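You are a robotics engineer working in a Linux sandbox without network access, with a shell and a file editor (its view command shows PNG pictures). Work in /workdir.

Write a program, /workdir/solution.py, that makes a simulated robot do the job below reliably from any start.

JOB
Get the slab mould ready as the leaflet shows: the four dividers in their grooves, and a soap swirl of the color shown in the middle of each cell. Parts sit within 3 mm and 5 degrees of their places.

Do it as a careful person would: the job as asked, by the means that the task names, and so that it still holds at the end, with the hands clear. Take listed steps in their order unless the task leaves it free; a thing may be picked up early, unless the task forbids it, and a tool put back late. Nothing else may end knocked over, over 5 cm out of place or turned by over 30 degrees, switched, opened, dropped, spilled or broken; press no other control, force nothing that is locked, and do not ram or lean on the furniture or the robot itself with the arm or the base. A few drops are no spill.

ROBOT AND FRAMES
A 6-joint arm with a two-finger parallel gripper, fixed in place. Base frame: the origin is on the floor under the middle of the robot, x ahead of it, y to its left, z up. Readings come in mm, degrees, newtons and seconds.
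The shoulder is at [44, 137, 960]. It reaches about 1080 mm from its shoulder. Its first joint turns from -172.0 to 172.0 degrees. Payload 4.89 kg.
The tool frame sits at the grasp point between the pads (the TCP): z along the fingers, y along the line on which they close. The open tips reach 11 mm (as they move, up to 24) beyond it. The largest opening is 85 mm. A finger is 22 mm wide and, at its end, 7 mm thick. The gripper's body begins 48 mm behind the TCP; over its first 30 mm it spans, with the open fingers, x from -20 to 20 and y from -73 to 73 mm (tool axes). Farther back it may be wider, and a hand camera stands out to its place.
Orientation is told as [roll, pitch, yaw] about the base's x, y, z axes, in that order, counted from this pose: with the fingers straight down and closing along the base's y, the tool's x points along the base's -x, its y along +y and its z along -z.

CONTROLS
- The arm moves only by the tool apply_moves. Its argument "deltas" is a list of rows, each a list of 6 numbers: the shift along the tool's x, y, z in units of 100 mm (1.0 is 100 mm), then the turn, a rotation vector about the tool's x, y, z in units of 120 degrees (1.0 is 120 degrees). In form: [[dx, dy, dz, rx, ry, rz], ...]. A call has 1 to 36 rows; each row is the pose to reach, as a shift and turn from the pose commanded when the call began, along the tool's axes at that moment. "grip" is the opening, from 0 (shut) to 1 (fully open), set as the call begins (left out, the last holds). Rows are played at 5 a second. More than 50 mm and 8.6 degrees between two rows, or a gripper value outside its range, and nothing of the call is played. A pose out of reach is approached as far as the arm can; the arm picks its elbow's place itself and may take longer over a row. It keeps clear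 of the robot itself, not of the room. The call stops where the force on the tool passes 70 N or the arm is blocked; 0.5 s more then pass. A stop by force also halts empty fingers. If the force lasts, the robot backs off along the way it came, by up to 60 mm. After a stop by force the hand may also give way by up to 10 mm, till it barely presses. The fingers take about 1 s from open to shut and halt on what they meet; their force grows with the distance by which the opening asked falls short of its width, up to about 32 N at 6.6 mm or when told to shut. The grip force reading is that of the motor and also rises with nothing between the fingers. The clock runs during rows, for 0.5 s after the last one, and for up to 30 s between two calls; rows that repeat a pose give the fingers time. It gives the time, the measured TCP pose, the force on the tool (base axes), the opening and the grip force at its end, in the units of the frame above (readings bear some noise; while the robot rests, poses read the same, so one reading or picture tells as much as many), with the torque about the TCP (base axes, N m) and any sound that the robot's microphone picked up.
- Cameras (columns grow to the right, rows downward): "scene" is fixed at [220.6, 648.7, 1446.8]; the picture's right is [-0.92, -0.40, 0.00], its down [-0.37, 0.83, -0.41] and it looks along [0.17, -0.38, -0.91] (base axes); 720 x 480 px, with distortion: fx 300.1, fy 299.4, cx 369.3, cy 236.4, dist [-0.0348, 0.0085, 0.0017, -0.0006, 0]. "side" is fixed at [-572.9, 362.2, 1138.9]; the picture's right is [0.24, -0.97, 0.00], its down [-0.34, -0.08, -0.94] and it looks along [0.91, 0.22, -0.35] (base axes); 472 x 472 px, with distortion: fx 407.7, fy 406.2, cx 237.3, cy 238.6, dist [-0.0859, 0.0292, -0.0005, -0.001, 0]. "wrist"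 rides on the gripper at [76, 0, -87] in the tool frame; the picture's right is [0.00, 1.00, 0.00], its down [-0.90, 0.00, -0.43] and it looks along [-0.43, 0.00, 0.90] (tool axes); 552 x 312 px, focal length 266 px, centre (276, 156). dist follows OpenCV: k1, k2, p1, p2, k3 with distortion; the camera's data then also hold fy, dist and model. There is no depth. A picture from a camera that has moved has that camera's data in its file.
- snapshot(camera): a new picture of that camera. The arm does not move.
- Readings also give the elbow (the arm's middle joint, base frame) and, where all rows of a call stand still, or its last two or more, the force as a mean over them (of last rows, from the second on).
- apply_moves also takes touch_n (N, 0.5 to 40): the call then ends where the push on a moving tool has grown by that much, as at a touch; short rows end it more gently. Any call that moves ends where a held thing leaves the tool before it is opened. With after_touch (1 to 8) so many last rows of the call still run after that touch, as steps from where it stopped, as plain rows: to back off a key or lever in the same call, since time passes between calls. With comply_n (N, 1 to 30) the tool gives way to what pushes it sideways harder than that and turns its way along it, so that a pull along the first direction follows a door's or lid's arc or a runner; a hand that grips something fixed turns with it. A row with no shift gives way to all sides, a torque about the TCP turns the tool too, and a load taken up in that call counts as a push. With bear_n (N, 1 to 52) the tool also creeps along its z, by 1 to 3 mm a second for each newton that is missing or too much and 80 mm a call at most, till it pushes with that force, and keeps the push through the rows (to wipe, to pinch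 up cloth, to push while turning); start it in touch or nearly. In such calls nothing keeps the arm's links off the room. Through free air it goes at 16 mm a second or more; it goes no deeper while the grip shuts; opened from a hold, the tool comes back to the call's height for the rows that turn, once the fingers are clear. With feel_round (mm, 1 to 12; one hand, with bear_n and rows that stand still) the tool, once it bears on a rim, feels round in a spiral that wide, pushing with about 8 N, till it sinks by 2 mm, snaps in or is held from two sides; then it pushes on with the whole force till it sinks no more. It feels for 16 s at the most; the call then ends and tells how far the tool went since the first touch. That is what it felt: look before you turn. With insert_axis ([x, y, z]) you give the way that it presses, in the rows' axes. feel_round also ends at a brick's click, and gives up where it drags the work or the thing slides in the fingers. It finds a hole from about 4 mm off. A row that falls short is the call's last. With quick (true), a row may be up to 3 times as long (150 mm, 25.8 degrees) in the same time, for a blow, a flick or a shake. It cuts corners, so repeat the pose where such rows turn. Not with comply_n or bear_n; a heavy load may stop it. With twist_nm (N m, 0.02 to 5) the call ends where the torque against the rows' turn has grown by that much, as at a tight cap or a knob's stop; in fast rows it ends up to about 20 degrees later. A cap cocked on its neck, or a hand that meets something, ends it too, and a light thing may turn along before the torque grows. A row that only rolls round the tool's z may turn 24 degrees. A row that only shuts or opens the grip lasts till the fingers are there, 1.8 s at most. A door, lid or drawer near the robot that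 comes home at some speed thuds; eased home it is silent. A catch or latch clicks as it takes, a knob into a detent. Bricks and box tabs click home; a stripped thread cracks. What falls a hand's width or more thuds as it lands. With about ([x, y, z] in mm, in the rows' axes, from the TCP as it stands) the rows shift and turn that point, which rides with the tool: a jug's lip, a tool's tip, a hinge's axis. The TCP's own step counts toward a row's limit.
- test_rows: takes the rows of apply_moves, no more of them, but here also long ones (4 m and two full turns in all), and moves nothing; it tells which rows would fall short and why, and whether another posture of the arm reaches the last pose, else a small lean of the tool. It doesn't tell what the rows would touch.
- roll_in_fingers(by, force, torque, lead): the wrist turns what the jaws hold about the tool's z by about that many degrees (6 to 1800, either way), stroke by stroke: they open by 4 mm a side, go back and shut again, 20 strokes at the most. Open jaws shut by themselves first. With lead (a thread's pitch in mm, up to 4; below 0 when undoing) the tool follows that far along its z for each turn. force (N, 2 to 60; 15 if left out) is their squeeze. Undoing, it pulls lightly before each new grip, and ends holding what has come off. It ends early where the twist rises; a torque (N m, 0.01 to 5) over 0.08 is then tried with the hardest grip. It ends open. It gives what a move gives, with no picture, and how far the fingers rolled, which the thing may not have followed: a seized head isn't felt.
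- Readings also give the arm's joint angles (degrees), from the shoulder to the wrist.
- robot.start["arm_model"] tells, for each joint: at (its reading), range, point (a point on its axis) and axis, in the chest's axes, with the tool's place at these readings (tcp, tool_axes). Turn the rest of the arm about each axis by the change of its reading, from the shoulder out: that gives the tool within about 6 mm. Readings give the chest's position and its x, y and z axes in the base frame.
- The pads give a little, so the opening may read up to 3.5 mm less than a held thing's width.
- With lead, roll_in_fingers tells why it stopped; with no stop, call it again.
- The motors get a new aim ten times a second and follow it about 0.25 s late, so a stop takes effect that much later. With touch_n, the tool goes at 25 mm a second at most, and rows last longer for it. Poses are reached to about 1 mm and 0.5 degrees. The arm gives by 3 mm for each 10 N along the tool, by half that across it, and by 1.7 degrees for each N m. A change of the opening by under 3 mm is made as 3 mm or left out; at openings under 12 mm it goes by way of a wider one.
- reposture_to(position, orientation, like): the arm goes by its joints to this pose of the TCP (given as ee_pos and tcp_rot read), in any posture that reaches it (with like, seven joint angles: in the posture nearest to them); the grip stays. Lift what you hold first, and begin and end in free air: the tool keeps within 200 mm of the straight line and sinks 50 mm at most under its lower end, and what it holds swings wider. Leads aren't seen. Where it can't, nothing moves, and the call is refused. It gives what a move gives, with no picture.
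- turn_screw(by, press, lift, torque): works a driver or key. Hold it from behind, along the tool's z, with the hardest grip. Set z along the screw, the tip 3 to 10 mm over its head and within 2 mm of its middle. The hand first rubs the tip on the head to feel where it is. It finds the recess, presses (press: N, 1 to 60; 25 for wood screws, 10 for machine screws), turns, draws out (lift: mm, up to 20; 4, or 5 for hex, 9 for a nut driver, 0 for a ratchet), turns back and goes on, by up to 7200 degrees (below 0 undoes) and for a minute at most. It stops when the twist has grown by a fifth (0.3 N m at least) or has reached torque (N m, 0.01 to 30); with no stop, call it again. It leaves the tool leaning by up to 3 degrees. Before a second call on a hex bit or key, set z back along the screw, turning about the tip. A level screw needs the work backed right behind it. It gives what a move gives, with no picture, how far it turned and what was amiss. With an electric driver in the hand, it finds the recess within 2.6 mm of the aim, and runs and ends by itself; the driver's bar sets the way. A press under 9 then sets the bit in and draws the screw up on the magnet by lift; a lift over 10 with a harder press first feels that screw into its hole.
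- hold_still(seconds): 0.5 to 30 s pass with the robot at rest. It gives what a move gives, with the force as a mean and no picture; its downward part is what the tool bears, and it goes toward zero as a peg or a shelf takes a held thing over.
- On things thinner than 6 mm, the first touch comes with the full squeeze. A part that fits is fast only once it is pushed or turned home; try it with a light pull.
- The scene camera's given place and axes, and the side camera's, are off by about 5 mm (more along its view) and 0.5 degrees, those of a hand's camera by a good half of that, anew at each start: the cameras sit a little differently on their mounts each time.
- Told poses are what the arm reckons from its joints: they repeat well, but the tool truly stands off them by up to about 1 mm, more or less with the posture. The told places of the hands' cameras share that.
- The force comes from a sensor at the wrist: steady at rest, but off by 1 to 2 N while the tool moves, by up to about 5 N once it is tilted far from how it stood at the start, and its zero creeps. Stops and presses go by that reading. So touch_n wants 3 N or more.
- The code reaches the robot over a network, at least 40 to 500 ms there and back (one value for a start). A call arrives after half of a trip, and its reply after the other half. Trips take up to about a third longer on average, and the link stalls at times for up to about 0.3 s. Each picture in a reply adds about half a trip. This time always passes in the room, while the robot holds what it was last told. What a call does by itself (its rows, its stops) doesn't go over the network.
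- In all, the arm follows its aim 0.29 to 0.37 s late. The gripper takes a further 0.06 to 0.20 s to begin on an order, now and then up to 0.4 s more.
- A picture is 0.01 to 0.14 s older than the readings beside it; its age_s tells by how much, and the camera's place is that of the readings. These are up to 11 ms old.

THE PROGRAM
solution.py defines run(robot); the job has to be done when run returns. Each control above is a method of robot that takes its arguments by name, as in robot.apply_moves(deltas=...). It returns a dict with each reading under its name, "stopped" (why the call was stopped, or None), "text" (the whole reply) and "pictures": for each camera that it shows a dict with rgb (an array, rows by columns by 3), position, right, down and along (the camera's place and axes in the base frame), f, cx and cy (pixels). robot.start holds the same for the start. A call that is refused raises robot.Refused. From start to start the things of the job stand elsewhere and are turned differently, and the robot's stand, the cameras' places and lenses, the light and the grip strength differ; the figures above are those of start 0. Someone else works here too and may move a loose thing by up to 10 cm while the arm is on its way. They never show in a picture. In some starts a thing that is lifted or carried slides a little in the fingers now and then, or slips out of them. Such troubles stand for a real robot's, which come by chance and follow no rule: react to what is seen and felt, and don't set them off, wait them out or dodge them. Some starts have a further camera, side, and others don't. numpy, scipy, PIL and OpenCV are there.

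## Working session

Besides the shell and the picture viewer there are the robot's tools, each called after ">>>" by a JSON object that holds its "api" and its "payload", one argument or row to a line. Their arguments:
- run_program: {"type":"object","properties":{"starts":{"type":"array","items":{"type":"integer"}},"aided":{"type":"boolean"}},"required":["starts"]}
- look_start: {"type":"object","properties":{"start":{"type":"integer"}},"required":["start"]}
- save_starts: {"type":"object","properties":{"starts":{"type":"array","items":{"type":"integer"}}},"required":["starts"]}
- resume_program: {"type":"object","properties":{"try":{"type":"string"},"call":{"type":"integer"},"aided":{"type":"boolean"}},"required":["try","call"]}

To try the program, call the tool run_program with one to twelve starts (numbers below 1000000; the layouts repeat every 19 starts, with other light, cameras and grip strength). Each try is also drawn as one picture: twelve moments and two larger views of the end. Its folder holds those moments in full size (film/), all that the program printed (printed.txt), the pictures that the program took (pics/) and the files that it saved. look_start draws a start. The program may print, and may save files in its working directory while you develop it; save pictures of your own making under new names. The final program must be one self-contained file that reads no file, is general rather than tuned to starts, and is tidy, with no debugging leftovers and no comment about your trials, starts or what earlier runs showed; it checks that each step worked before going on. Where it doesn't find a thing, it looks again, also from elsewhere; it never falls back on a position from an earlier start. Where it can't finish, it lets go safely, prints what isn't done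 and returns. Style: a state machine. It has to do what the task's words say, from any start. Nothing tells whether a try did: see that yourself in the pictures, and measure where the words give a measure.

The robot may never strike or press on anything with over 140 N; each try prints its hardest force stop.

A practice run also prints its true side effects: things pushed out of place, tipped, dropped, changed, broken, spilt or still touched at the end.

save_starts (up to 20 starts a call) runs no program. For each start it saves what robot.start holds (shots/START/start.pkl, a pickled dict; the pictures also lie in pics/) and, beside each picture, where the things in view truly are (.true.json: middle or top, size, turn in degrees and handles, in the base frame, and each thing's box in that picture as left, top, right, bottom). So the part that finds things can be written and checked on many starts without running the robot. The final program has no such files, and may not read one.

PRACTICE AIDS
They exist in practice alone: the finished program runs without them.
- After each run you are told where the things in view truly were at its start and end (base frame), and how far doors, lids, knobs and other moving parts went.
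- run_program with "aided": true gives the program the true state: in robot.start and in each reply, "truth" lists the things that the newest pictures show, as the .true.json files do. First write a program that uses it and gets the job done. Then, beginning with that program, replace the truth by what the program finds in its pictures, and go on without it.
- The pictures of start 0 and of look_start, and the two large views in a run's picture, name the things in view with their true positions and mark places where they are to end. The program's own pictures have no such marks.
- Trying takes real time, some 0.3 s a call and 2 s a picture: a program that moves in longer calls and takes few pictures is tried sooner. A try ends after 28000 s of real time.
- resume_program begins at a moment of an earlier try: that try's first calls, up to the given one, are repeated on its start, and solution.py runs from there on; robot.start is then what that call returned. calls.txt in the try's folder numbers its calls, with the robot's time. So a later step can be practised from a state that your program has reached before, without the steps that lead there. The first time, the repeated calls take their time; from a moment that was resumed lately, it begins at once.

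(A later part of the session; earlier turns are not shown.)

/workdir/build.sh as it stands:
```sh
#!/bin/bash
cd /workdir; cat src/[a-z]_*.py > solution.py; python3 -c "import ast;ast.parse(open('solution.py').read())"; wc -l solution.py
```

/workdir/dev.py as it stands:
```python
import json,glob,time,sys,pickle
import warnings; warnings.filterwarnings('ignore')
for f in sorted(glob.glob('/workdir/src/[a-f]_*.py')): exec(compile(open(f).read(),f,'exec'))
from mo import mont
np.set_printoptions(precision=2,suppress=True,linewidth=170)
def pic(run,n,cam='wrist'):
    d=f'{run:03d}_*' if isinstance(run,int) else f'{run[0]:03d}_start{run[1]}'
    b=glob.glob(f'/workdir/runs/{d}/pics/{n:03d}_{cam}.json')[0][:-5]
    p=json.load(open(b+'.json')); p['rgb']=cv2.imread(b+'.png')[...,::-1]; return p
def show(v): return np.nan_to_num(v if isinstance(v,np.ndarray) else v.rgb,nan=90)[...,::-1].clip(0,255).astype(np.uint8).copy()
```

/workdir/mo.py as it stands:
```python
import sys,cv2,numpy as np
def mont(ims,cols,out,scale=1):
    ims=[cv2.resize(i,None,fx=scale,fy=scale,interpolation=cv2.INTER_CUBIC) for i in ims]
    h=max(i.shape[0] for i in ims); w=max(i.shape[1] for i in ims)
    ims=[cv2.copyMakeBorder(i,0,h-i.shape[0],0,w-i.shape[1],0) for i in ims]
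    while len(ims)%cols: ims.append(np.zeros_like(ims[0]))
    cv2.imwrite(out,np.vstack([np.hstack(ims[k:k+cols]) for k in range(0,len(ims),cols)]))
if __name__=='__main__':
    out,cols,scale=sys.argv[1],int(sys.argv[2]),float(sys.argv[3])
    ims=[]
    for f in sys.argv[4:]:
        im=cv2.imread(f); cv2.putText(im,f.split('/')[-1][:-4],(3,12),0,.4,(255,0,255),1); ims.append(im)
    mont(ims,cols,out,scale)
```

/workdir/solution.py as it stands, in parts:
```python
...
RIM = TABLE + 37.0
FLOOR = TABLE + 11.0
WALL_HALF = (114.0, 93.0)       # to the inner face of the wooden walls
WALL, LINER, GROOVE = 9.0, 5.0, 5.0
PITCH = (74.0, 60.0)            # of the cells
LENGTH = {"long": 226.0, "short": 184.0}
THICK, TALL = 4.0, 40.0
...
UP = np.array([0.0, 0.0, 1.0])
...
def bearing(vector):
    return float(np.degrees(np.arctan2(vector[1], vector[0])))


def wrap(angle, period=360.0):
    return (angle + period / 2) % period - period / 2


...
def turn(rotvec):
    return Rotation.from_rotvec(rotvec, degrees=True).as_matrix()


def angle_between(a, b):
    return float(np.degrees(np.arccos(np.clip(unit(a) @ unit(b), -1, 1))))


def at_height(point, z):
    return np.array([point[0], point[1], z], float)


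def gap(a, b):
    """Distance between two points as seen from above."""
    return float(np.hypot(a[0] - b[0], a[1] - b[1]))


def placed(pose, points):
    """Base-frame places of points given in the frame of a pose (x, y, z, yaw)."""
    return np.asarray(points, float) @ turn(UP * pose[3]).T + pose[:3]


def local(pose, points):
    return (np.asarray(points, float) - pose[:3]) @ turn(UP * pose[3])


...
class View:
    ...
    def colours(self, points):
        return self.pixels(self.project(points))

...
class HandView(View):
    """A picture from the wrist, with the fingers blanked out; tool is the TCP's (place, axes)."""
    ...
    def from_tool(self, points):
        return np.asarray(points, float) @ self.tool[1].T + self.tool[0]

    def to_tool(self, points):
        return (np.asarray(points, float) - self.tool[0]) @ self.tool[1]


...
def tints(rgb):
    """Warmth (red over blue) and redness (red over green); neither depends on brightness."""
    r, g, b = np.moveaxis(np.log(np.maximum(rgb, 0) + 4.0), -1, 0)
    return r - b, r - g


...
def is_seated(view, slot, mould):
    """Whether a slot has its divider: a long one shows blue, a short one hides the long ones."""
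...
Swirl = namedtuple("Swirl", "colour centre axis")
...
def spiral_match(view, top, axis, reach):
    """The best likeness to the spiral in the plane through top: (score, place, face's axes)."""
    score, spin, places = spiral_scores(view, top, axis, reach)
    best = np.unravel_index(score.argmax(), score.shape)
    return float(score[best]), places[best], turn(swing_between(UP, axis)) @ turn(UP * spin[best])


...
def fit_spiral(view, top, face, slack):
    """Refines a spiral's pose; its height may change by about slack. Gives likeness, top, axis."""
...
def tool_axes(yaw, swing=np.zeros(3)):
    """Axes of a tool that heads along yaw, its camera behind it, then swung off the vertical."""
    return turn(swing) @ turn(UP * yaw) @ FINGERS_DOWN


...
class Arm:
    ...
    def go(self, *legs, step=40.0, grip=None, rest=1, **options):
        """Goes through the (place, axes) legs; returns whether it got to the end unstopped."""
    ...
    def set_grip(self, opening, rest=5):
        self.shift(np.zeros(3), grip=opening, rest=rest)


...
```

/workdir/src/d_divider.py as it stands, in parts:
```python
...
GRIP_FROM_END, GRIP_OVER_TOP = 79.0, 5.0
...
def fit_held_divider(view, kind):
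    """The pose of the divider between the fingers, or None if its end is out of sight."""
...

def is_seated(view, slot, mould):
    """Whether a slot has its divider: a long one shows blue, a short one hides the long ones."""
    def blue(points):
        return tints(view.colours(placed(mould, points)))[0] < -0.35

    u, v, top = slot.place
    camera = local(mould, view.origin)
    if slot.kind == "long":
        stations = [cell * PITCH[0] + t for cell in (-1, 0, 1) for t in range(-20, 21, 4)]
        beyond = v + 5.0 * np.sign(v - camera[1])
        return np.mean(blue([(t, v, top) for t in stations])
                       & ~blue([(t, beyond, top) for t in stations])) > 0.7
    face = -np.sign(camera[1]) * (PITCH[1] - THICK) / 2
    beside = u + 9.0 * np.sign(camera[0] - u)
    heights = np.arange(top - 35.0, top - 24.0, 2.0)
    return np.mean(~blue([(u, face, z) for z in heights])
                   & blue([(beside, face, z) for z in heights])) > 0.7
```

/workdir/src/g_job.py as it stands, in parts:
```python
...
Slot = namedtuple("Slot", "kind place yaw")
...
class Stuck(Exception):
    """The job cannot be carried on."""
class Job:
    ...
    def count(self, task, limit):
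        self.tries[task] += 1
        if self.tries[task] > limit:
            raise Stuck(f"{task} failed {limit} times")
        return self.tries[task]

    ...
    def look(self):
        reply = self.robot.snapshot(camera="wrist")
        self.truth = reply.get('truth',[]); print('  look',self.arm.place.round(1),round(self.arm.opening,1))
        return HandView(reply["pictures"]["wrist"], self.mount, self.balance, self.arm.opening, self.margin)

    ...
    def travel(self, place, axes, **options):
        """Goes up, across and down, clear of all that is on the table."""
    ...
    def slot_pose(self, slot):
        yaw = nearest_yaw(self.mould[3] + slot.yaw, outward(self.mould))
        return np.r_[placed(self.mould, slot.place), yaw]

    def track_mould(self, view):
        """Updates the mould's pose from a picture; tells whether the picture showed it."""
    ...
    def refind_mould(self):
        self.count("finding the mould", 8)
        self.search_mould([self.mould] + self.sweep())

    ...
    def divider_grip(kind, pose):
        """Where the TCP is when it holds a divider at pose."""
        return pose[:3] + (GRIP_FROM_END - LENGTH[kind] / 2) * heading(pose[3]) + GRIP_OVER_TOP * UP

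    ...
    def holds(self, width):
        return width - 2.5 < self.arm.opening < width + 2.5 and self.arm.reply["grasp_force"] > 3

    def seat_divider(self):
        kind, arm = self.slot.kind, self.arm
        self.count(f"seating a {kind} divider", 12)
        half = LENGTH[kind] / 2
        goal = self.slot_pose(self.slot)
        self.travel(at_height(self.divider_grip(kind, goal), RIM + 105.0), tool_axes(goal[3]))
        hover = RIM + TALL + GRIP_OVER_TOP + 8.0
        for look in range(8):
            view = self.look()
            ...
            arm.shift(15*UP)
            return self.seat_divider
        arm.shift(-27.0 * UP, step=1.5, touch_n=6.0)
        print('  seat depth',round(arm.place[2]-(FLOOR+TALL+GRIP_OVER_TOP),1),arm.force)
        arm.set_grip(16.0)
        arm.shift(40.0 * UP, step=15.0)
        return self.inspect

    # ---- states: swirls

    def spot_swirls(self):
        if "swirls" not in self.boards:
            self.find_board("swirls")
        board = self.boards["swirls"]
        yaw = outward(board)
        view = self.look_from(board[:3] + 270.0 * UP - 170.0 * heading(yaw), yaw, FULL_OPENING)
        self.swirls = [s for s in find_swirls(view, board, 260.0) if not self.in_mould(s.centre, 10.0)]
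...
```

View /workdir/v/a.png

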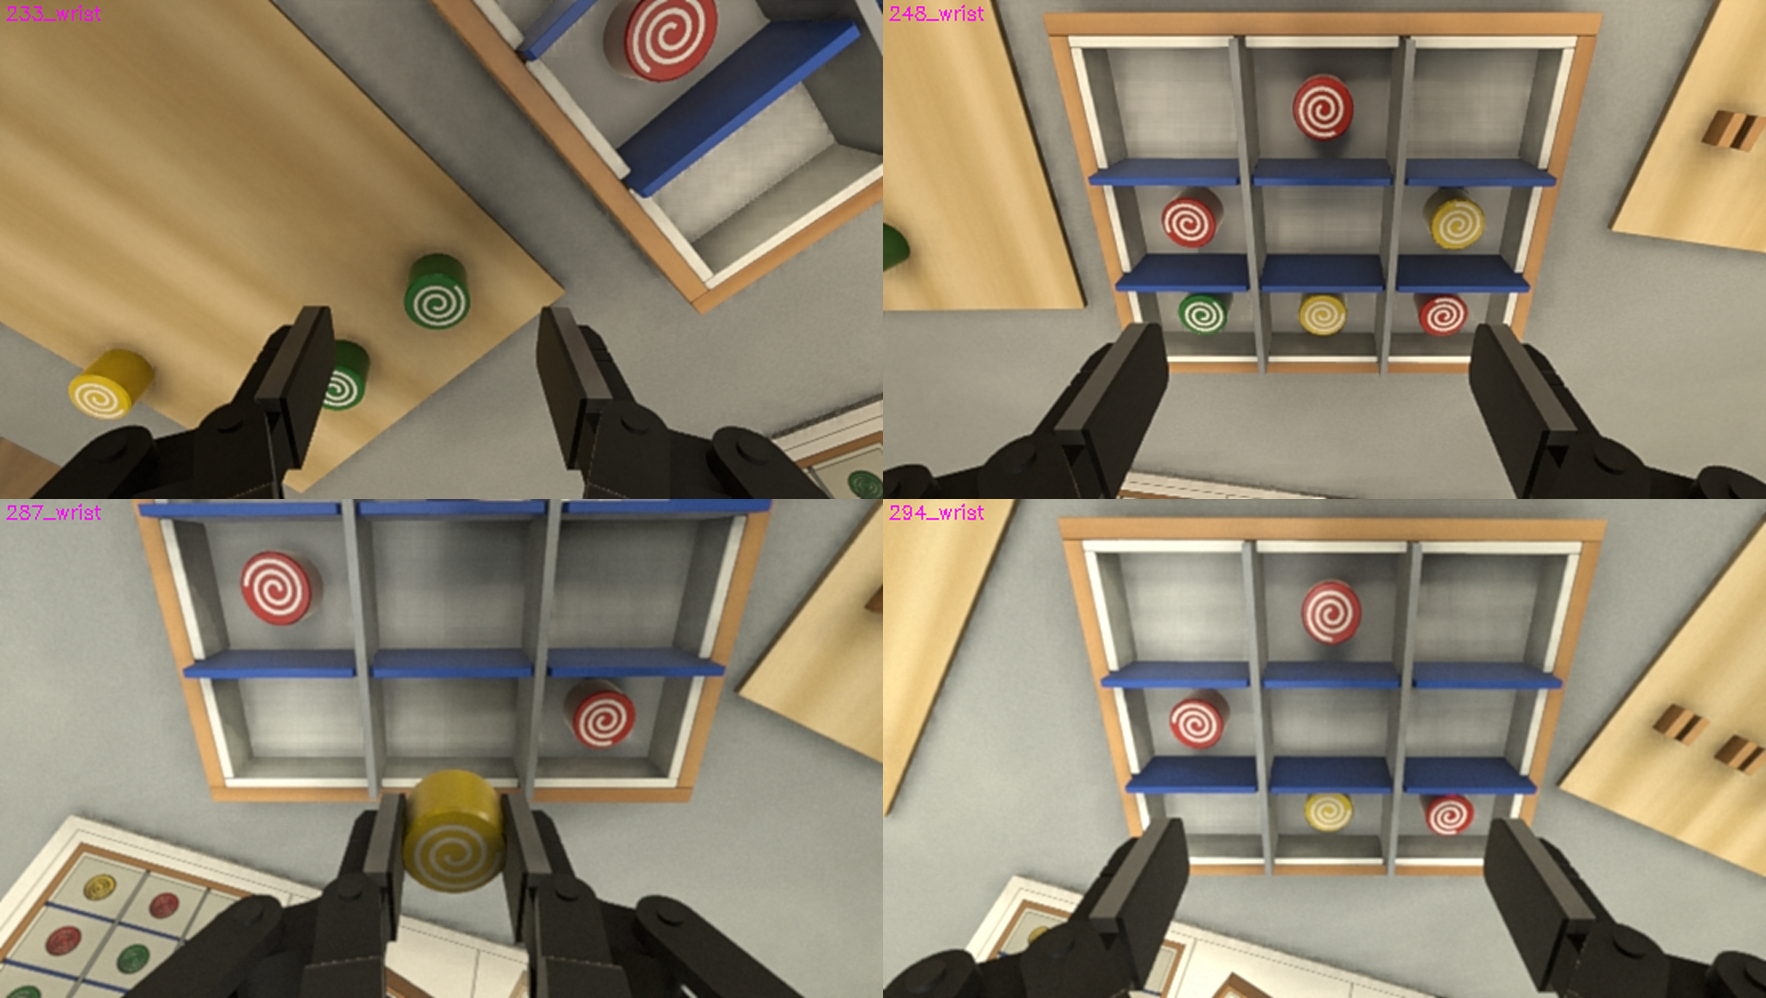

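```bash
cd /workdir; ./build.sh; cat > t_seat.py <<'E'
exec(open('solution.py').read())
from dev import pic
np.set_printoptions(precision=2,suppress=True,linewidth=170)
mount=np.array([ 1.33,-0.97,1.72,-0.3,0.02,-0.14]); bal=np.array([.925,.977,1.12],np.float32); mould=np.array([366.41,693.75,777,.44])
for n in (231,248):
    view=v=HandView(pic((5,2),n),mount,bal,85,4)
    print(n,local(mould,v.origin).round(),[bool(is_seated(v,s,mould)) for s in SLOTS])
    for u in(37,-37):
      hs=np.arange(14 - 35.0, 14 - 24.0, 2.0)
      for uu in (u,u-9*np.sign(u)):
        print(uu,tints(view.colours(placed(mould,[(uu,28,z) for z in hs])))[0])
mount=np.array([-3.41,0.27,-0.98,0.21,-0.,0.1]); bal=np.array([0.958,0.975,1.082],np.float32)
v=HandView(pic((5,0),287),mount,bal,30,4)
g=Swirl(None,v.from_tool([0,0,18.]),UP)
for sl in(5,2,1,.3):
    top=g.centre+UP*11
    sc,pl,face=spiral_match(v,top,UP,10)
    r=fit_spiral(v,pl,face,sl); print(sl,sc,r[0],v.to_tool(r[1]),angle_between(r[2],UP))
E
python3 t_seat.py
```

```text
1143 solution.py
231 [ -1. -91. 213.] [True, True, True, True]
37 [-0.03 -0.02 -0.02 -0.02 -0.04 -0.05]
28 [-0.44 -0.52 -0.54 -0.56 -0.55 -0.55]
-37 [-0.02 -0.02 -0.02 -0.03 -0.04 -0.03]
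-28 [-0.33 -0.4  -0.43 -0.43 -0.42 -0.42]
248 [ -2. -90. 213.] [True, True, True, False]
37 [-0.03 -0.03 -0.03 -0.03 -0.03 -0.03]
28 [-0.43 -0.51 -0.53 -0.54 -0.55 -0.57]
-37 [-0.03 -0.02 -0.02 -0.03 -0.04 -0.04]
-28 [-0.29 -0.35 -0.39 -0.4  -0.41 -0.41]
5 0.8023056387901306 0.9046522453358992 [-1.41  0.13  7.63] 0.8772602424103705
2 0.8023056387901306 0.9046413350785031 [-1.39  0.13  7.61] 0.8804903439423367
1 0.8023056387901306 0.904559842331813 [-1.29  0.12  7.48] 0.9707435381561936
0.3 0.8023056387901306 0.9041208851973257 [-0.96  0.11  7.05] 1.1579622852125506
```

```bash
cd /workdir; python3 - <<'E'
s=open('src/d_divider.py').read()
i=s.index('def is_seated')
s=s[:i]+'''def is_seated(view, slot, mould):
    """Whether a slot has its divider: a long one shows blue, a short one hides the long ones."""
    def bluer(points, others):
        warmth = [tints(view.colours(placed(mould, p)))[0] for p in (points, others)]
        return np.mean(warmth[0] < warmth[1] - 0.18) > 0.7

    u, v, top = slot.place
    camera = local(mould, view.origin)
    if slot.kind == "long":
        stations = [cell * PITCH[0] + t for cell in (-1, 0, 1) for t in (-26, -22, -18, 18, 22, 26)]
        beyond = v + 5.0 * np.sign(v - camera[1])
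        return bluer([(t, v, top) for t in stations], [(t, beyond, top) for t in stations])
    face = -np.sign(camera[1]) * (PITCH[1] - THICK) / 2
    beside = u + 9.0 * np.sign(camera[0] - u)
    heights = np.arange(top - 32.0, top - 23.0, 1.5)
    return bluer([(beside, face, z) for z in heights], [(u, face, z) for z in heights])
'''
open('src/d_divider.py','w').write(s)

s=open('src/g_job.py').read()
i=s.index('    def seat_divider'); j=s.index('    # ---- states: swirls')
s=s[:i]+'''    def grip_error(self, view):
        """How far the held divider's near end lies beyond its proper place; None if unseen."""
        kind = self.slot.kind
        held = fit_held_divider(view, kind)
        print('  held',self.arm.opening,held if held is None else (view.to_tool(held[:3]).round(2),round(float(held[3]-bearing(-view.tool[1][:,0])),2)),[(t['centre'],t['tilt']) for t in self.truth if t['name'].endswith('divider') and t['centre'][2]>775])
        if held is None:
            return None, None
        return held, view.to_tool(held[:3])[0] + LENGTH[kind] / 2 - GRIP_FROM_END

    def line_up(self, pose_of, height):
        """Brings the held divider over a pose on the mould, its foot at height; None if it fails."""
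        arm = self.arm
        for _ in range(5):
            view = self.look()
            if not self.holds(THICK):
                print('  LOST divider',arm.reply['text'],self.truth)
                raise Stuck('lost')
            if not self.track_mould(view):
                self.refind_mould()
                return False
            held, _ = self.grip_error(view)
            if held is None:
                raise Stuck('no end')
            goal = pose_of()
            spin = round(2 * wrap(goal[3] - held[3], 180)) / 2
            foot = held[:3] + TALL * view.tool[1][:, 2]
            shift = goal[:3] - view.tool[0] - turn(spin * UP) @ (foot - view.tool[0])
            if gap(shift, (0, 0)) > 15:
                return False
            steps = [np.array([np.floor(shift[0]) + i, np.floor(shift[1]) + j, round(height - foot[2])])
                     for i in (0, 1) for j in (0, 1)]
            step = min(steps, key=lambda s: np.hypot(*((s - shift) @ turn(UP * goal[3]))[:2] * (1, 2)))
            print('  error',local(goal,foot)[:2].round(2),round(wrap(goal[3]-held[3],180),2),step,spin)
            if not spin and not step[:2].any() and abs(step[2]) < 2:
                break
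            arm.go((arm.place + step, turn(spin * UP) @ arm.axes), step=15.0, rest=2)
        return True

    def wiggle_in(self):
        arm = self.arm
        start = at_height(arm.place, RIM + TALL + GRIP_OVER_TOP)
        along, across = arm.axes[:, 0], arm.axes[:, 1]
        legs = [(start + 1.2 * a * along + 1.2 * b * across - (1 + 0.6 * k) * UP, arm.axes)
                for k, a in enumerate((0, 1, -1, 0, 1, -1)) for b in (1, 1, -1, -1)]
        free = arm.go(*legs, (start - 5.0 * UP, arm.axes), touch_n=16.0, rest=3)
        print('  enter',free,arm.force,arm.reply['torque'])
        if free:
            arm.go((start - 30.0 * UP, arm.axes), step=2.0, touch_n=8.0)
        print('  seat depth',round(arm.place[2]-(FLOOR+TALL+GRIP_OVER_TOP),1),arm.force)
        return abs(arm.place[2] - (FLOOR + TALL + GRIP_OVER_TOP)) < 2.5

    def seat_divider(self):
        kind, arm = self.slot.kind, self.arm
        self.count(f"seating a {kind} divider", 12)
        goal = self.slot_pose(self.slot)
        self.travel(at_height(self.divider_grip(kind, goal), RIM + 105.0), tool_axes(goal[3]))
        if not self.line_up(lambda: self.slot_pose(self.slot), RIM + 4.0):
            return self.seat_divider
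        if not self.wiggle_in():
            arm.go((at_height(arm.place, RIM + 105.0), arm.axes), step=6.0, touch_n=15.0)
            return self.regrip_divider
        arm.set_grip(16.0)
        arm.shift(40.0 * UP, step=15.0)
        return self.inspect

    def regrip_divider(self):
        """Stands the held divider on the mould's wall, which levels it, and takes it anew."""
        kind, arm = self.slot.kind, self.arm
        self.count("taking a divider anew", 12)
        place = np.array(self.slot.place)
        place[:2] = np.sign(place[:2]) * np.add(WALL_HALF, WALL / 2)
        stand = self.slot_pose(Slot(kind, (*place[:2], TALL), self.slot.yaw))
        grip, axes = self.divider_grip(kind, stand), tool_axes(stand[3])
        self.travel(grip + 60.0 * UP, axes)
        arm.go((grip - 15.0 * UP, axes), step=2.0, touch_n=9.0)
        print('  stood',(arm.place-grip).round(1))
        arm.set_grip(13.0)
        for _ in range(5):
            arm.go((grip, axes), step=5.0, rest=2)
            _, error = self.grip_error(self.look())
            if error is not None and abs(error) < 1.5:
                break
            grip = grip + axes[:, 0] * (10.0 if error is None else error)
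        arm.set_grip(0.0)
        arm.shift(20.0 * UP, step=10.0)
        return self.seat_divider

'''+s[j:]
open('src/g_job.py','w').write(s)
E
./build.sh; cat >> solution.py <<'E'

OFFS=[(0,0,0),(0,1,0),(0,-1,0),(1.5,0,0),(-1.5,0,0),(0,0,.5),(0,0,-.5),(2,1,0),(-2,-1,0),(0,1.5,0),(0,-1.5,0),(0,1,.5),(0,-1,.5),(1,1,-.5),(-1,-1,-.5),(0,0,1),(0,2,0)]
class T(Job):
    def seat_divider(self):
        kind, arm = self.slot.kind, self.arm
        self.k=getattr(self,'k',-1)+1; self.tries.clear()
        if self.k>=len(OFFS): return None
        o=OFFS[self.k]
        def pose():
            g=self.slot_pose(self.slot); return np.r_[placed(g,(o[0],o[1],0)),g[3]+o[2]]
        goal=pose()
        self.travel(at_height(self.divider_grip(kind, goal), RIM + 105.0), tool_axes(goal[3]))
        self.line_up(pose, RIM + 4.0)
        ok=self.wiggle_in()
        print('RESULT',o,ok,self.mould.round(2))
        arm.go((at_height(arm.place, RIM + 105.0), arm.axes), step=6.0, touch_n=15.0)
        return self.seat_divider if ok else self.regrip_divider
def run(robot):
    np.set_printoptions(precision=2,suppress=True,linewidth=170)
    T(robot).run()
E
```

```text
1186 solution.py
```

>>> {"api": "run_program", "payload": {
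  "starts": [1],
  "aided": true
}}

```text
start 1: the program ran to its end; ended at 426 s after 196 calls; force stops 0; side effects: sm long0 is still touched; picture: runs/007_start1/film.png
truly, at the start (base frame, mm): slab mould middle [360.0, 686.0, 758.0], turned -163.0 degrees; long divider middle [78.0, 643.0, 766.0], turned 84.0 degrees; short divider middle [-22.0, 654.0, 766.0], turned 84.0 degrees; long divider middle [127.0, 637.0, 766.0], turned 84.0 degrees; short divider middle [28.0, 648.0, 766.0], turned 84.0 degrees; red soap swirl middle [594.0, 593.0, 757.0], turned -109.0 degrees; yellow soap swirl middle [613.0, 657.0, 757.0], turned -62.0 degrees; green soap swirl middle [598.0, 724.0, 757.0], turned 54.0 degrees; yellow soap swirl middle [682.0, 633.0, 757.0], turned 32.0 degrees; green soap swirl middle [710.0, 710.0, 757.0], turned 79.0 degrees; red soap swirl middle [655.0, 563.0, 757.0], turned 126.0 degrees; green soap swirl middle [769.0, 688.0, 757.0], turned 173.0 degrees; red soap swirl middle [719.0, 542.0, 757.0], turned -140.0 degrees; yellow soap swirl middle [748.0, 615.0, 757.0], turned -93.0 degrees
truly, at the end (base frame, mm): slab mould middle [358.0, 685.0, 758.0], turned -163.0 degrees; long divider middle [350.0, 714.0, 856.0], turned 18.0 degrees; short divider middle [-22.0, 654.0, 766.0], turned 84.0 degrees; long divider middle [127.0, 637.0, 766.0], turned 84.0 degrees; short divider middle [28.0, 648.0, 766.0], turned 84.0 degrees; red soap swirl middle [594.0, 593.0, 757.0], turned -109.0 degrees; yellow soap swirl middle [613.0, 657.0, 757.0], turned -62.0 degrees; green soap swirl middle [598.0, 724.0, 757.0], turned 54.0 degrees; yellow soap swirl middle [682.0, 633.0, 757.0], turned 32.0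 degrees; green soap swirl middle [710.0, 710.0, 757.0], turned 79.0 degrees; red soap swirl middle [655.0, 563.0, 757.0], turned 126.0 degrees; green soap swirl middle [769.0, 688.0, 757.0], turned 173.0 degrees; red soap swirl middle [719.0, 542.0, 757.0], turned -140.0 degrees; yellow soap swirl middle [748.0, 615.0, 757.0], turned -93.0 degrees; divider board middle [53.0, 645.0, 749.0], turned -6.0 degrees; slab mould leaflet middle [457.0, 1021.0, 873.0], turned -17.0 degrees
12.0, 801.0], 0)]
  error [0.21 0.27] 0.07 [0. 0. 0.] 0.0
  enter True [ 0.5  0.6 -0.3] [-0.02, 0.21, -0.08]
  seat depth 0.1 [0.5 0.7 0.8]
RESULT (0, -1, 0.5) True [358.78 684.01 777.2   17.37]
STATE seat_divider 352.6
  look [317.9 704.  882. ] 4.0
  held 4.0 (array([-33. ,  -0.1,   5. ]), -0.08) [([350.0, 714.0, 857.0], 0)]
  error [-0.55  0.18] 0.11 [  1.   0. -56.] 0.0
  look [318.9 704.  825.8] 4.0
  held 4.0 (array([-32.2 ,  -0.13,   5.  ]), -0.09) [([351.0, 714.0, 800.0], 0)]
  error [-0.42 -0.01] 0.12 [0. 0. 1.] 0.0
  enter True [-1.3 -1.   0. ] [-0.18, 0.1, 0.02]
  seat depth 0.0 [ 0.4 -0.3  0.9]
RESULT (1, 1, -0.5) True [358.96 683.87 777.02  17.41]
STATE seat_divider 370.2
  look [316.8 701.4 882. ] 4.0
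  MOULD MOVED [358.96 683.87 777.02  17.41] [359.73 684.73 776.88  17.12]
  held 4.0 (array([-33.4 ,  -0.14,   5.  ]), -0.08) [([350.0, 712.0, 856.0], 0)]
  error [-0.53 -0.48] -0.18 [  1.   1. -56.] 0.0
  look [317.9 702.2 826. ] 4.0
  held 4.0 (array([-33.2 ,  -0.15,   5.  ]), -0.09) [([350.0, 712.0, 801.0], 0)]
  error [ 0.18 -0.5 ] -0.15 [-1.  0.  0.] 0.0
  look [316.9 702.2 826. ] 4.0
  held 4.0 (array([-33.3 ,  -0.15,   5.  ]), -0.09) [([349.0, 712.0, 801.0], 0)]
  error [-0.77 -0.13] -0.17 [0. 0. 0.] 0.0
  enter True [1.5 0.8 0.2] [-0.09, -0.08, 0.04]
  seat depth 0.2 [ 1.  -0.4  0.6]
RESULT (-1, -1, -0.5) True [359.75 684.86 777.02  17.12]
STATE seat_divider 389.4
  look [318.6 703.  882. ] 4.0
  held 4.0 (array([-33.5 ,  -0.19,   5.  ]), -0.11) [([351.0, 713.0, 857.0], 0)]
  error [ 0.89 -0.2 ] 0.38 [ -1.   0. -56.] 0.5
  look [317.6 703.  826.2] 4.0
  held 4.0 (array([-33.2 ,  -0.17,   4.99]), -0.1) [([350.0, 714.0, 801.0], 0)]
  error [0.02 0.96] -0.12 [ 0. -1.  0.] 0.0
  look [317.6 702.  826.2] 4.0
  held 4.0 (array([-33.6 ,  -0.15,   5.  ]), -0.09) [([350.0, 713.0, 801.0], 0)]
  error [0.02 0.09] -0.12 [0. 0. 0.] 0.0
  enter True [0.4 0.5 0.4] [-0.01, 0.15, -0.18]
  seat depth 0.2 [0.6 0.2 1.5]
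RESULT (0, 0, 1) True [359.16 684.31 776.85  17.24]
STATE seat_divider 408.4
  look [317.2 704.8 882. ] 4.0
  held 4.0 (array([-33.2 ,  -0.15,   5.  ]), -0.12) [([350.0, 715.0, 856.0], 0)]
  error [0.92 0.6 ] 0.31 [ -1.  -1. -55.] 0.5
  look [316.3 703.9 826.8] 4.0
  held 4.0 (array([-33.3 ,  -0.13,   5.  ]), -0.09) [([349.0, 714.0, 801.0], 0)]
  error [-0.36  0.18] -0.2 [0. 0. 0.] 0.0
  enter True [ 1.5 -0.8 -0.4] [0.02, 0.16, -0.07]
  seat depth 0.2 [0.6 0.  0.3]
RESULT (0, 2, 0) True [358.79 683.74 777.01  17.51]
STATE seat_divider 426.0
```

```bash
cd /workdir; grep -v -E "look|STATE" runs/007_start1/printed.txt | cut -c1-170
```

```text
  calibrated [ 1.8   1.41 -8.28  0.32  0.12  0.18] [360.69 685.96 777.    16.78] 0.16 [0.94 0.98 1.09]
  divider [ 80.5 651.  786.   83.4] [ 78.16 642.21 786.    83.6 ]
  held 4.0 (array([-33.4 ,   0.07,   5.  ]), np.float64(0.1))
  held 4.0 (array([-33.3 ,  -0.21,   5.  ]), -0.13) [([352.0, 714.0, 856.0], 0)]
  error [ 0.27 -0.33] 0.18 [ -1.   0. -56.] 0.0
  held 4.0 (array([-33.5 ,  -0.21,   5.  ]), -0.13) [([352.0, 715.0, 801.0], 0)]
  error [-0.13  0.01] 0.14 [0. 0. 0.] 0.0
  enter True [-0.2 -1.3  0.1] [0.18, -0.02, 0.01]
  seat depth 0.3 [-0.3 -0.9  1.9]
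RESULT (0, 0, 0) True [360.42 685.78 776.99  16.78]
  held 4.0 (array([-33.4 ,  -0.09,   5.  ]), -0.06) [([351.0, 715.0, 856.0], 0)]
  error [-0.21 -0.01] 0.06 [  0.   0. -55.] 0.0
  held 4.0 (array([-33.  ,  -0.13,   5.  ]), -0.08) [([352.0, 716.0, 801.0], 0)]
  error [-0.19  0.01] 0.07 [ 0.  0. -1.] 0.0
  enter True [ 0.5 -1.2 -0.8] [0.12, 0.05, -0.03]
  seat depth 0.3 [ 0.8 -0.9  1.3]
RESULT (0, 1, 0) True [360.66 685.87 777.07  16.75]
  held 4.0 (array([-33.3 ,  -0.09,   5.  ]), -0.06) [([353.0, 714.0, 856.0], 0)]
  error [ 0.31 -0.12] -0.01 [  0.   0. -56.] 0.0
  held 4.0 (array([-32.2 ,  -0.12,   5.  ]), -0.08) [([353.0, 714.0, 801.0], 0)]
  error [-0.89  0.04] -0.01 [1. 0. 0.] 0.0
  held 4.0 (array([-33.4 ,  -0.13,   5.  ]), -0.09) [([354.0, 714.0, 801.0], 0)]
  error [ 1.18 -0.29] -0.02 [-1.  0.  0.] 0.0
  held 4.0 (array([-33.2 ,  -0.13,   5.  ]), -0.09) [([353.0, 714.0, 801.0], 0)]
  error [0.1  0.09] 0.0 [0. 0. 0.] 0.0
  enter True [-0.4 -1.1  0. ] [0.22, 0.09, 0.01]
  seat depth 0.3 [ 1.4 -0.8  0.8]
RESULT (0, -1, 0) True [360.79 686.18 777.03  16.68]
  held 4.0 (array([-32.2,  -0.1,   5. ]), -0.07) [([354.0, 716.0, 856.0], 0)]
  error [-0.51  0.8 ] 0.07 [  0.  -1. -55.] 0.0
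  held 4.0 (array([-32.1 ,  -0.13,   5.  ]), -0.09) [([354.0, 715.0, 801.0], 0)]
  error [-1.   -0.04] 0.09 [ 1.  0. -1.] 0.0
  held 4.0 (array([-30.4 ,  -0.13,   5.  ]), -0.09) [([355.0, 715.0, 800.0], 0)]
  error [-1.66 -0.39] 0.1 [2. 1. 0.] 0.0
  held 4.0 (array([-28.9 ,  -0.13,   4.99]), -0.09) [([357.0, 716.0, 800.0], 0)]
  error [-0.99 -0.14] 0.08 [1. 0. 1.] 0.0
  enter True [2.  1.3 8.2] [-0.11, 0.21, 0.0]
  seat depth 22.4 [ 1.3 -0.4  1.2]
RESULT (1.5, 0, 0) False [361.23 685.86 777.09  16.77]
  stood [-0.1 -0.1 -1.5]
  held 12.8 (array([-33.6 ,   0.18,   5.  ]), 0.56) [([333.0, 779.0, 797.0], 0)]
  held 4.0 (array([-33.7 ,  -0.09,   5.  ]), -0.01) [([351.0, 714.0, 857.0], 0)]
  error [ 0.14 -0.29] 0.13 [  0.   0. -55.] 0.0
  held 4.0 (array([-33.7 ,  -0.22,   5.  ]), -0.12) [([351.0, 714.0, 802.0], 0)]
  error [ 0.12 -0.13] 0.24 [ 0.  0. -1.] 0.0
  enter True [ 0.7 -0.2 -0.6] [0.04, 0.11, 0.02]
  seat depth -0.5 [0.6 0.1 0.7]
RESULT (-1.5, 0, 0) True [360.58 685.72 777.13  16.76]
  held 4.0 (array([-33.6 ,  -0.14,   5.  ]), -0.08) [([353.0, 715.0, 857.0], 0)]
  error [1.14 0.43] 0.25 [ -1.  -1. -56.] 0.5
  held 4.0 (array([-33.4 ,  -0.16,   5.  ]), -0.1) [([351.0, 715.0, 801.0], 0)]
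  error [-0.37  0.06] -0.2 [0. 0. 0.] 0.0
  enter True [1.3 0.  0.3] [-0.09, 0.1, -0.13]
  seat depth -0.2 [ 1.2 -0.1  1.6]
RESULT (0, 0, 0.5) True [360.36 685.66 777.01  16.84]
  held 4.0 (array([-33.2 ,  -0.14,   5.  ]), -0.11) [([352.0, 715.0, 857.0], 0)]
  error [-0.1   0.94] 0.15 [  0.  -1. -56.] 0.0
  held 4.0 (array([-33.4 ,  -0.13,   5.  ]), -0.09) [([352.0, 713.0, 801.0], 0)]
  error [-0.36 -0.73] 0.11 [0. 1. 0.] 0.0
  held 4.0 (array([-33.2 ,  -0.14,   5.  ]), -0.09) [([352.0, 715.0, 801.0], 0)]
  error [-0.06  0.94] 0.09 [ 0. -1.  0.] 0.0
  held 4.0 (array([-32.9 ,  -0.14,   5.  ]), -0.09) [([352.0, 714.0, 801.0], 0)]
  error [-0.61 -0.04] 0.1 [0. 0. 0.] 0.0
  enter True [-1.   0.5 -0.1] [-0.01, -0.01, 0.09]
  seat depth -0.4 [ 0.6 -0.4  2. ]
RESULT (0, 0, -0.5) True [360.33 685.41 777.05  16.86]
  held 4.0 (array([-31.9 ,  -0.15,   4.99]), -0.07) [([354.0, 716.0, 857.0], 0)]
  error [-0.98  0.32] 0.1 [  1.   0. -56.] 0.0
  held 4.0 (array([-31.  ,  -0.18,   4.99]), -0.11) [([355.0, 717.0, 801.0], 0)]
  error [-0.86  0.3 ] 0.15 [1. 0. 0.] 0.0
  held 4.0 (array([-30.3 ,  -0.17,   4.99]), -0.1) [([356.0, 717.0, 801.0], 0)]
  error [-0.62 -0.06] 0.15 [0. 0. 0.] 0.0
  enter True [ 0.4 -0.5  0.9] [0.1, -0.11, -0.01]
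  seat depth 8.2 [ 0.9 -0.4  1.3]
RESULT (2, 1, 0) False [360.35 685.43 777.08  16.91]
  stood [ 0.   0.  -0.8]
  held 12.8 (array([-33.6 ,   0.09,   5.  ]), 0.06) [([333.0, 779.0, 797.0], 0)]
  held 4.0 (array([-33.7 ,  -0.09,   5.  ]), -0.07) [([350.0, 713.0, 856.0], 0)]
  error [ 0.42 -0.06] 0.1 [  0.   0. -56.] 0.0
  held 4.0 (array([-33.5 ,  -0.14,   5.  ]), -0.1) [([351.0, 713.0, 800.0], 0)]
  error [0.7  0.05] 0.12 [0. 0. 0.] 0.0
  enter True [ 0.7  0.  -1.2] [0.13, 0.13, 0.0]
  seat depth 0.5 [0.2 0.2 0.5]
RESULT (-2, -1, 0) True [360.23 685.4  776.97  16.89]
  held 4.0 (array([-33.1 ,  -0.11,   5.  ]), -0.07) [([351.0, 716.0, 856.0], 0)]
  error [0.32 0.71] 0.09 [  0.  -1. -55.] 0.0
  held 4.0 (array([-32.2 ,  -0.13,   5.  ]), -0.09) [([352.0, 715.0, 801.0], 0)]
  error [-0.67 -0.37] 0.12 [ 1.  1. -1.] 0.0
  held 4.0 (array([-32.2 ,  -0.14,   5.  ]), -0.09) [([353.0, 716.0, 800.0], 0)]
  error [0.6  0.25] 0.12 [0. 0. 0.] 0.0
  enter True [ 1.7 -0.6  0.7] [0.09, 0.06, -0.03]
  seat depth 9.2 [ 1.1 -0.2  0.6]
RESULT (0, 1.5, 0) False [360.02 685.12 777.17  16.96]
  stood [ 0.  -0.   0.2]
  held 12.8 (array([-33.5,   0.1,   5. ]), 0.07) [([332.0, 778.0, 797.0], 0)]
  MOULD MOVED [360.02 685.12 777.17  16.96] [358.84 684.76 777.05  17.2 ]
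  held 4.0 (array([-33.6 ,  -0.22,   5.  ]), -0.13) [([352.0, 713.0, 856.0], 0)]
  error [ 1.85 -0.15] 0.41 [ -2.  -1. -55.] 0.5
  held 4.0 (array([-33.4,  -0.2,   5. ]), -0.12) [([350.0, 712.0, 802.0], 0)]
  error [-0.3   0.04] -0.11 [ 0.  0. -1.] 0.0
  enter True [-0.3 -0.1  0.1] [0.08, 0.1, -0.01]
  seat depth 0.4 [ 1.2  0.2 -0.1]
RESULT (0, -1.5, 0) True [358.56 684.89 777.13  17.21]
  held 4.0 (array([-32.9 ,  -0.14,   4.99]), -0.09) [([350.0, 714.0, 856.0], 0)]
  error [0.31 0.56] 0.53 [  0.  -1. -56.] 0.5
  held 4.0 (array([-32.1 ,  -0.15,   4.99]), -0.1) [([350.0, 714.0, 801.0], 0)]
  error [-0.87  0.33] 0.05 [1. 0. 0.] 0.0
  held 4.0 (array([-32.1 ,  -0.15,   4.99]), -0.09) [([351.0, 714.0, 800.0], 0)]
  error [ 0.06 -0.05] 0.04 [0. 0. 0.] 0.0
  enter True [ 0.6 -0.7  1.7] [0.08, -0.09, -0.06]
  seat depth 8.9 [0.3 0.  1. ]
RESULT (0, 1, 0.5) False [358.76 684.   776.94  17.38]
  stood [0.  0.  0.1]
  held 12.8 (array([-33.4 ,   0.12,   5.  ]), 0.1) [([329.0, 777.0, 797.0], 0)]
  held 4.0 (array([-33.5 ,  -0.08,   5.  ]), -0.06) [([350.0, 712.0, 856.0], 0)]
  error [0.47 0.26] 0.05 [  0.   0. -56.] 0.0
  held 4.0 (array([-33.3 ,  -0.13,   5.  ]), -0.09) [([350.0, 712.0, 801.0], 0)]
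  error [0.21 0.27] 0.07 [0. 0. 0.] 0.0
  enter True [ 0.5  0.6 -0.3] [-0.02, 0.21, -0.08]
  seat depth 0.1 [0.5 0.7 0.8]
RESULT (0, -1, 0.5) True [358.78 684.01 777.2   17.37]
  held 4.0 (array([-33. ,  -0.1,   5. ]), -0.08) [([350.0, 714.0, 857.0], 0)]
  error [-0.55  0.18] 0.11 [  1.   0. -56.] 0.0
  held 4.0 (array([-32.2 ,  -0.13,   5.  ]), -0.09) [([351.0, 714.0, 800.0], 0)]
  error [-0.42 -0.01] 0.12 [0. 0. 1.] 0.0
  enter True [-1.3 -1.   0. ] [-0.18, 0.1, 0.02]
  seat depth 0.0 [ 0.4 -0.3  0.9]
RESULT (1, 1, -0.5) True [358.96 683.87 777.02  17.41]
  MOULD MOVED [358.96 683.87 777.02  17.41] [359.73 684.73 776.88  17.12]
  held 4.0 (array([-33.4 ,  -0.14,   5.  ]), -0.08) [([350.0, 712.0, 856.0], 0)]
  error [-0.53 -0.48] -0.18 [  1.   1. -56.] 0.0
  held 4.0 (array([-33.2 ,  -0.15,   5.  ]), -0.09) [([350.0, 712.0, 801.0], 0)]
  error [ 0.18 -0.5 ] -0.15 [-1.  0.  0.] 0.0
  held 4.0 (array([-33.3 ,  -0.15,   5.  ]), -0.09) [([349.0, 712.0, 801.0], 0)]
  error [-0.77 -0.13] -0.17 [0. 0. 0.] 0.0
  enter True [1.5 0.8 0.2] [-0.09, -0.08, 0.04]
  seat depth 0.2 [ 1.  -0.4  0.6]
RESULT (-1, -1, -0.5) True [359.75 684.86 777.02  17.12]
  held 4.0 (array([-33.5 ,  -0.19,   5.  ]), -0.11) [([351.0, 713.0, 857.0], 0)]
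  error [ 0.89 -0.2 ] 0.38 [ -1.   0. -56.] 0.5
  held 4.0 (array([-33.2 ,  -0.17,   4.99]), -0.1) [([350.0, 714.0, 801.0], 0)]
  error [0.02 0.96] -0.12 [ 0. -1.  0.] 0.0
  held 4.0 (array([-33.6 ,  -0.15,   5.  ]), -0.09) [([350.0, 713.0, 801.0], 0)]
  error [0.02 0.09] -0.12 [0. 0. 0.] 0.0
  enter True [0.4 0.5 0.4] [-0.01, 0.15, -0.18]
  seat depth 0.2 [0.6 0.2 1.5]
RESULT (0, 0, 1) True [359.16 684.31 776.85  17.24]
  held 4.0 (array([-33.2 ,  -0.15,   5.  ]), -0.12) [([350.0, 715.0, 856.0], 0)]
  error [0.92 0.6 ] 0.31 [ -1.  -1. -55.] 0.5
  held 4.0 (array([-33.3 ,  -0.13,   5.  ]), -0.09) [([349.0, 714.0, 801.0], 0)]
  error [-0.36  0.18] -0.2 [0. 0. 0.] 0.0
  enter True [ 1.5 -0.8 -0.4] [0.02, 0.16, -0.07]
  seat depth 0.2 [0.6 0.  0.3]
RESULT (0, 2, 0) True [358.79 683.74 777.01  17.51]
```

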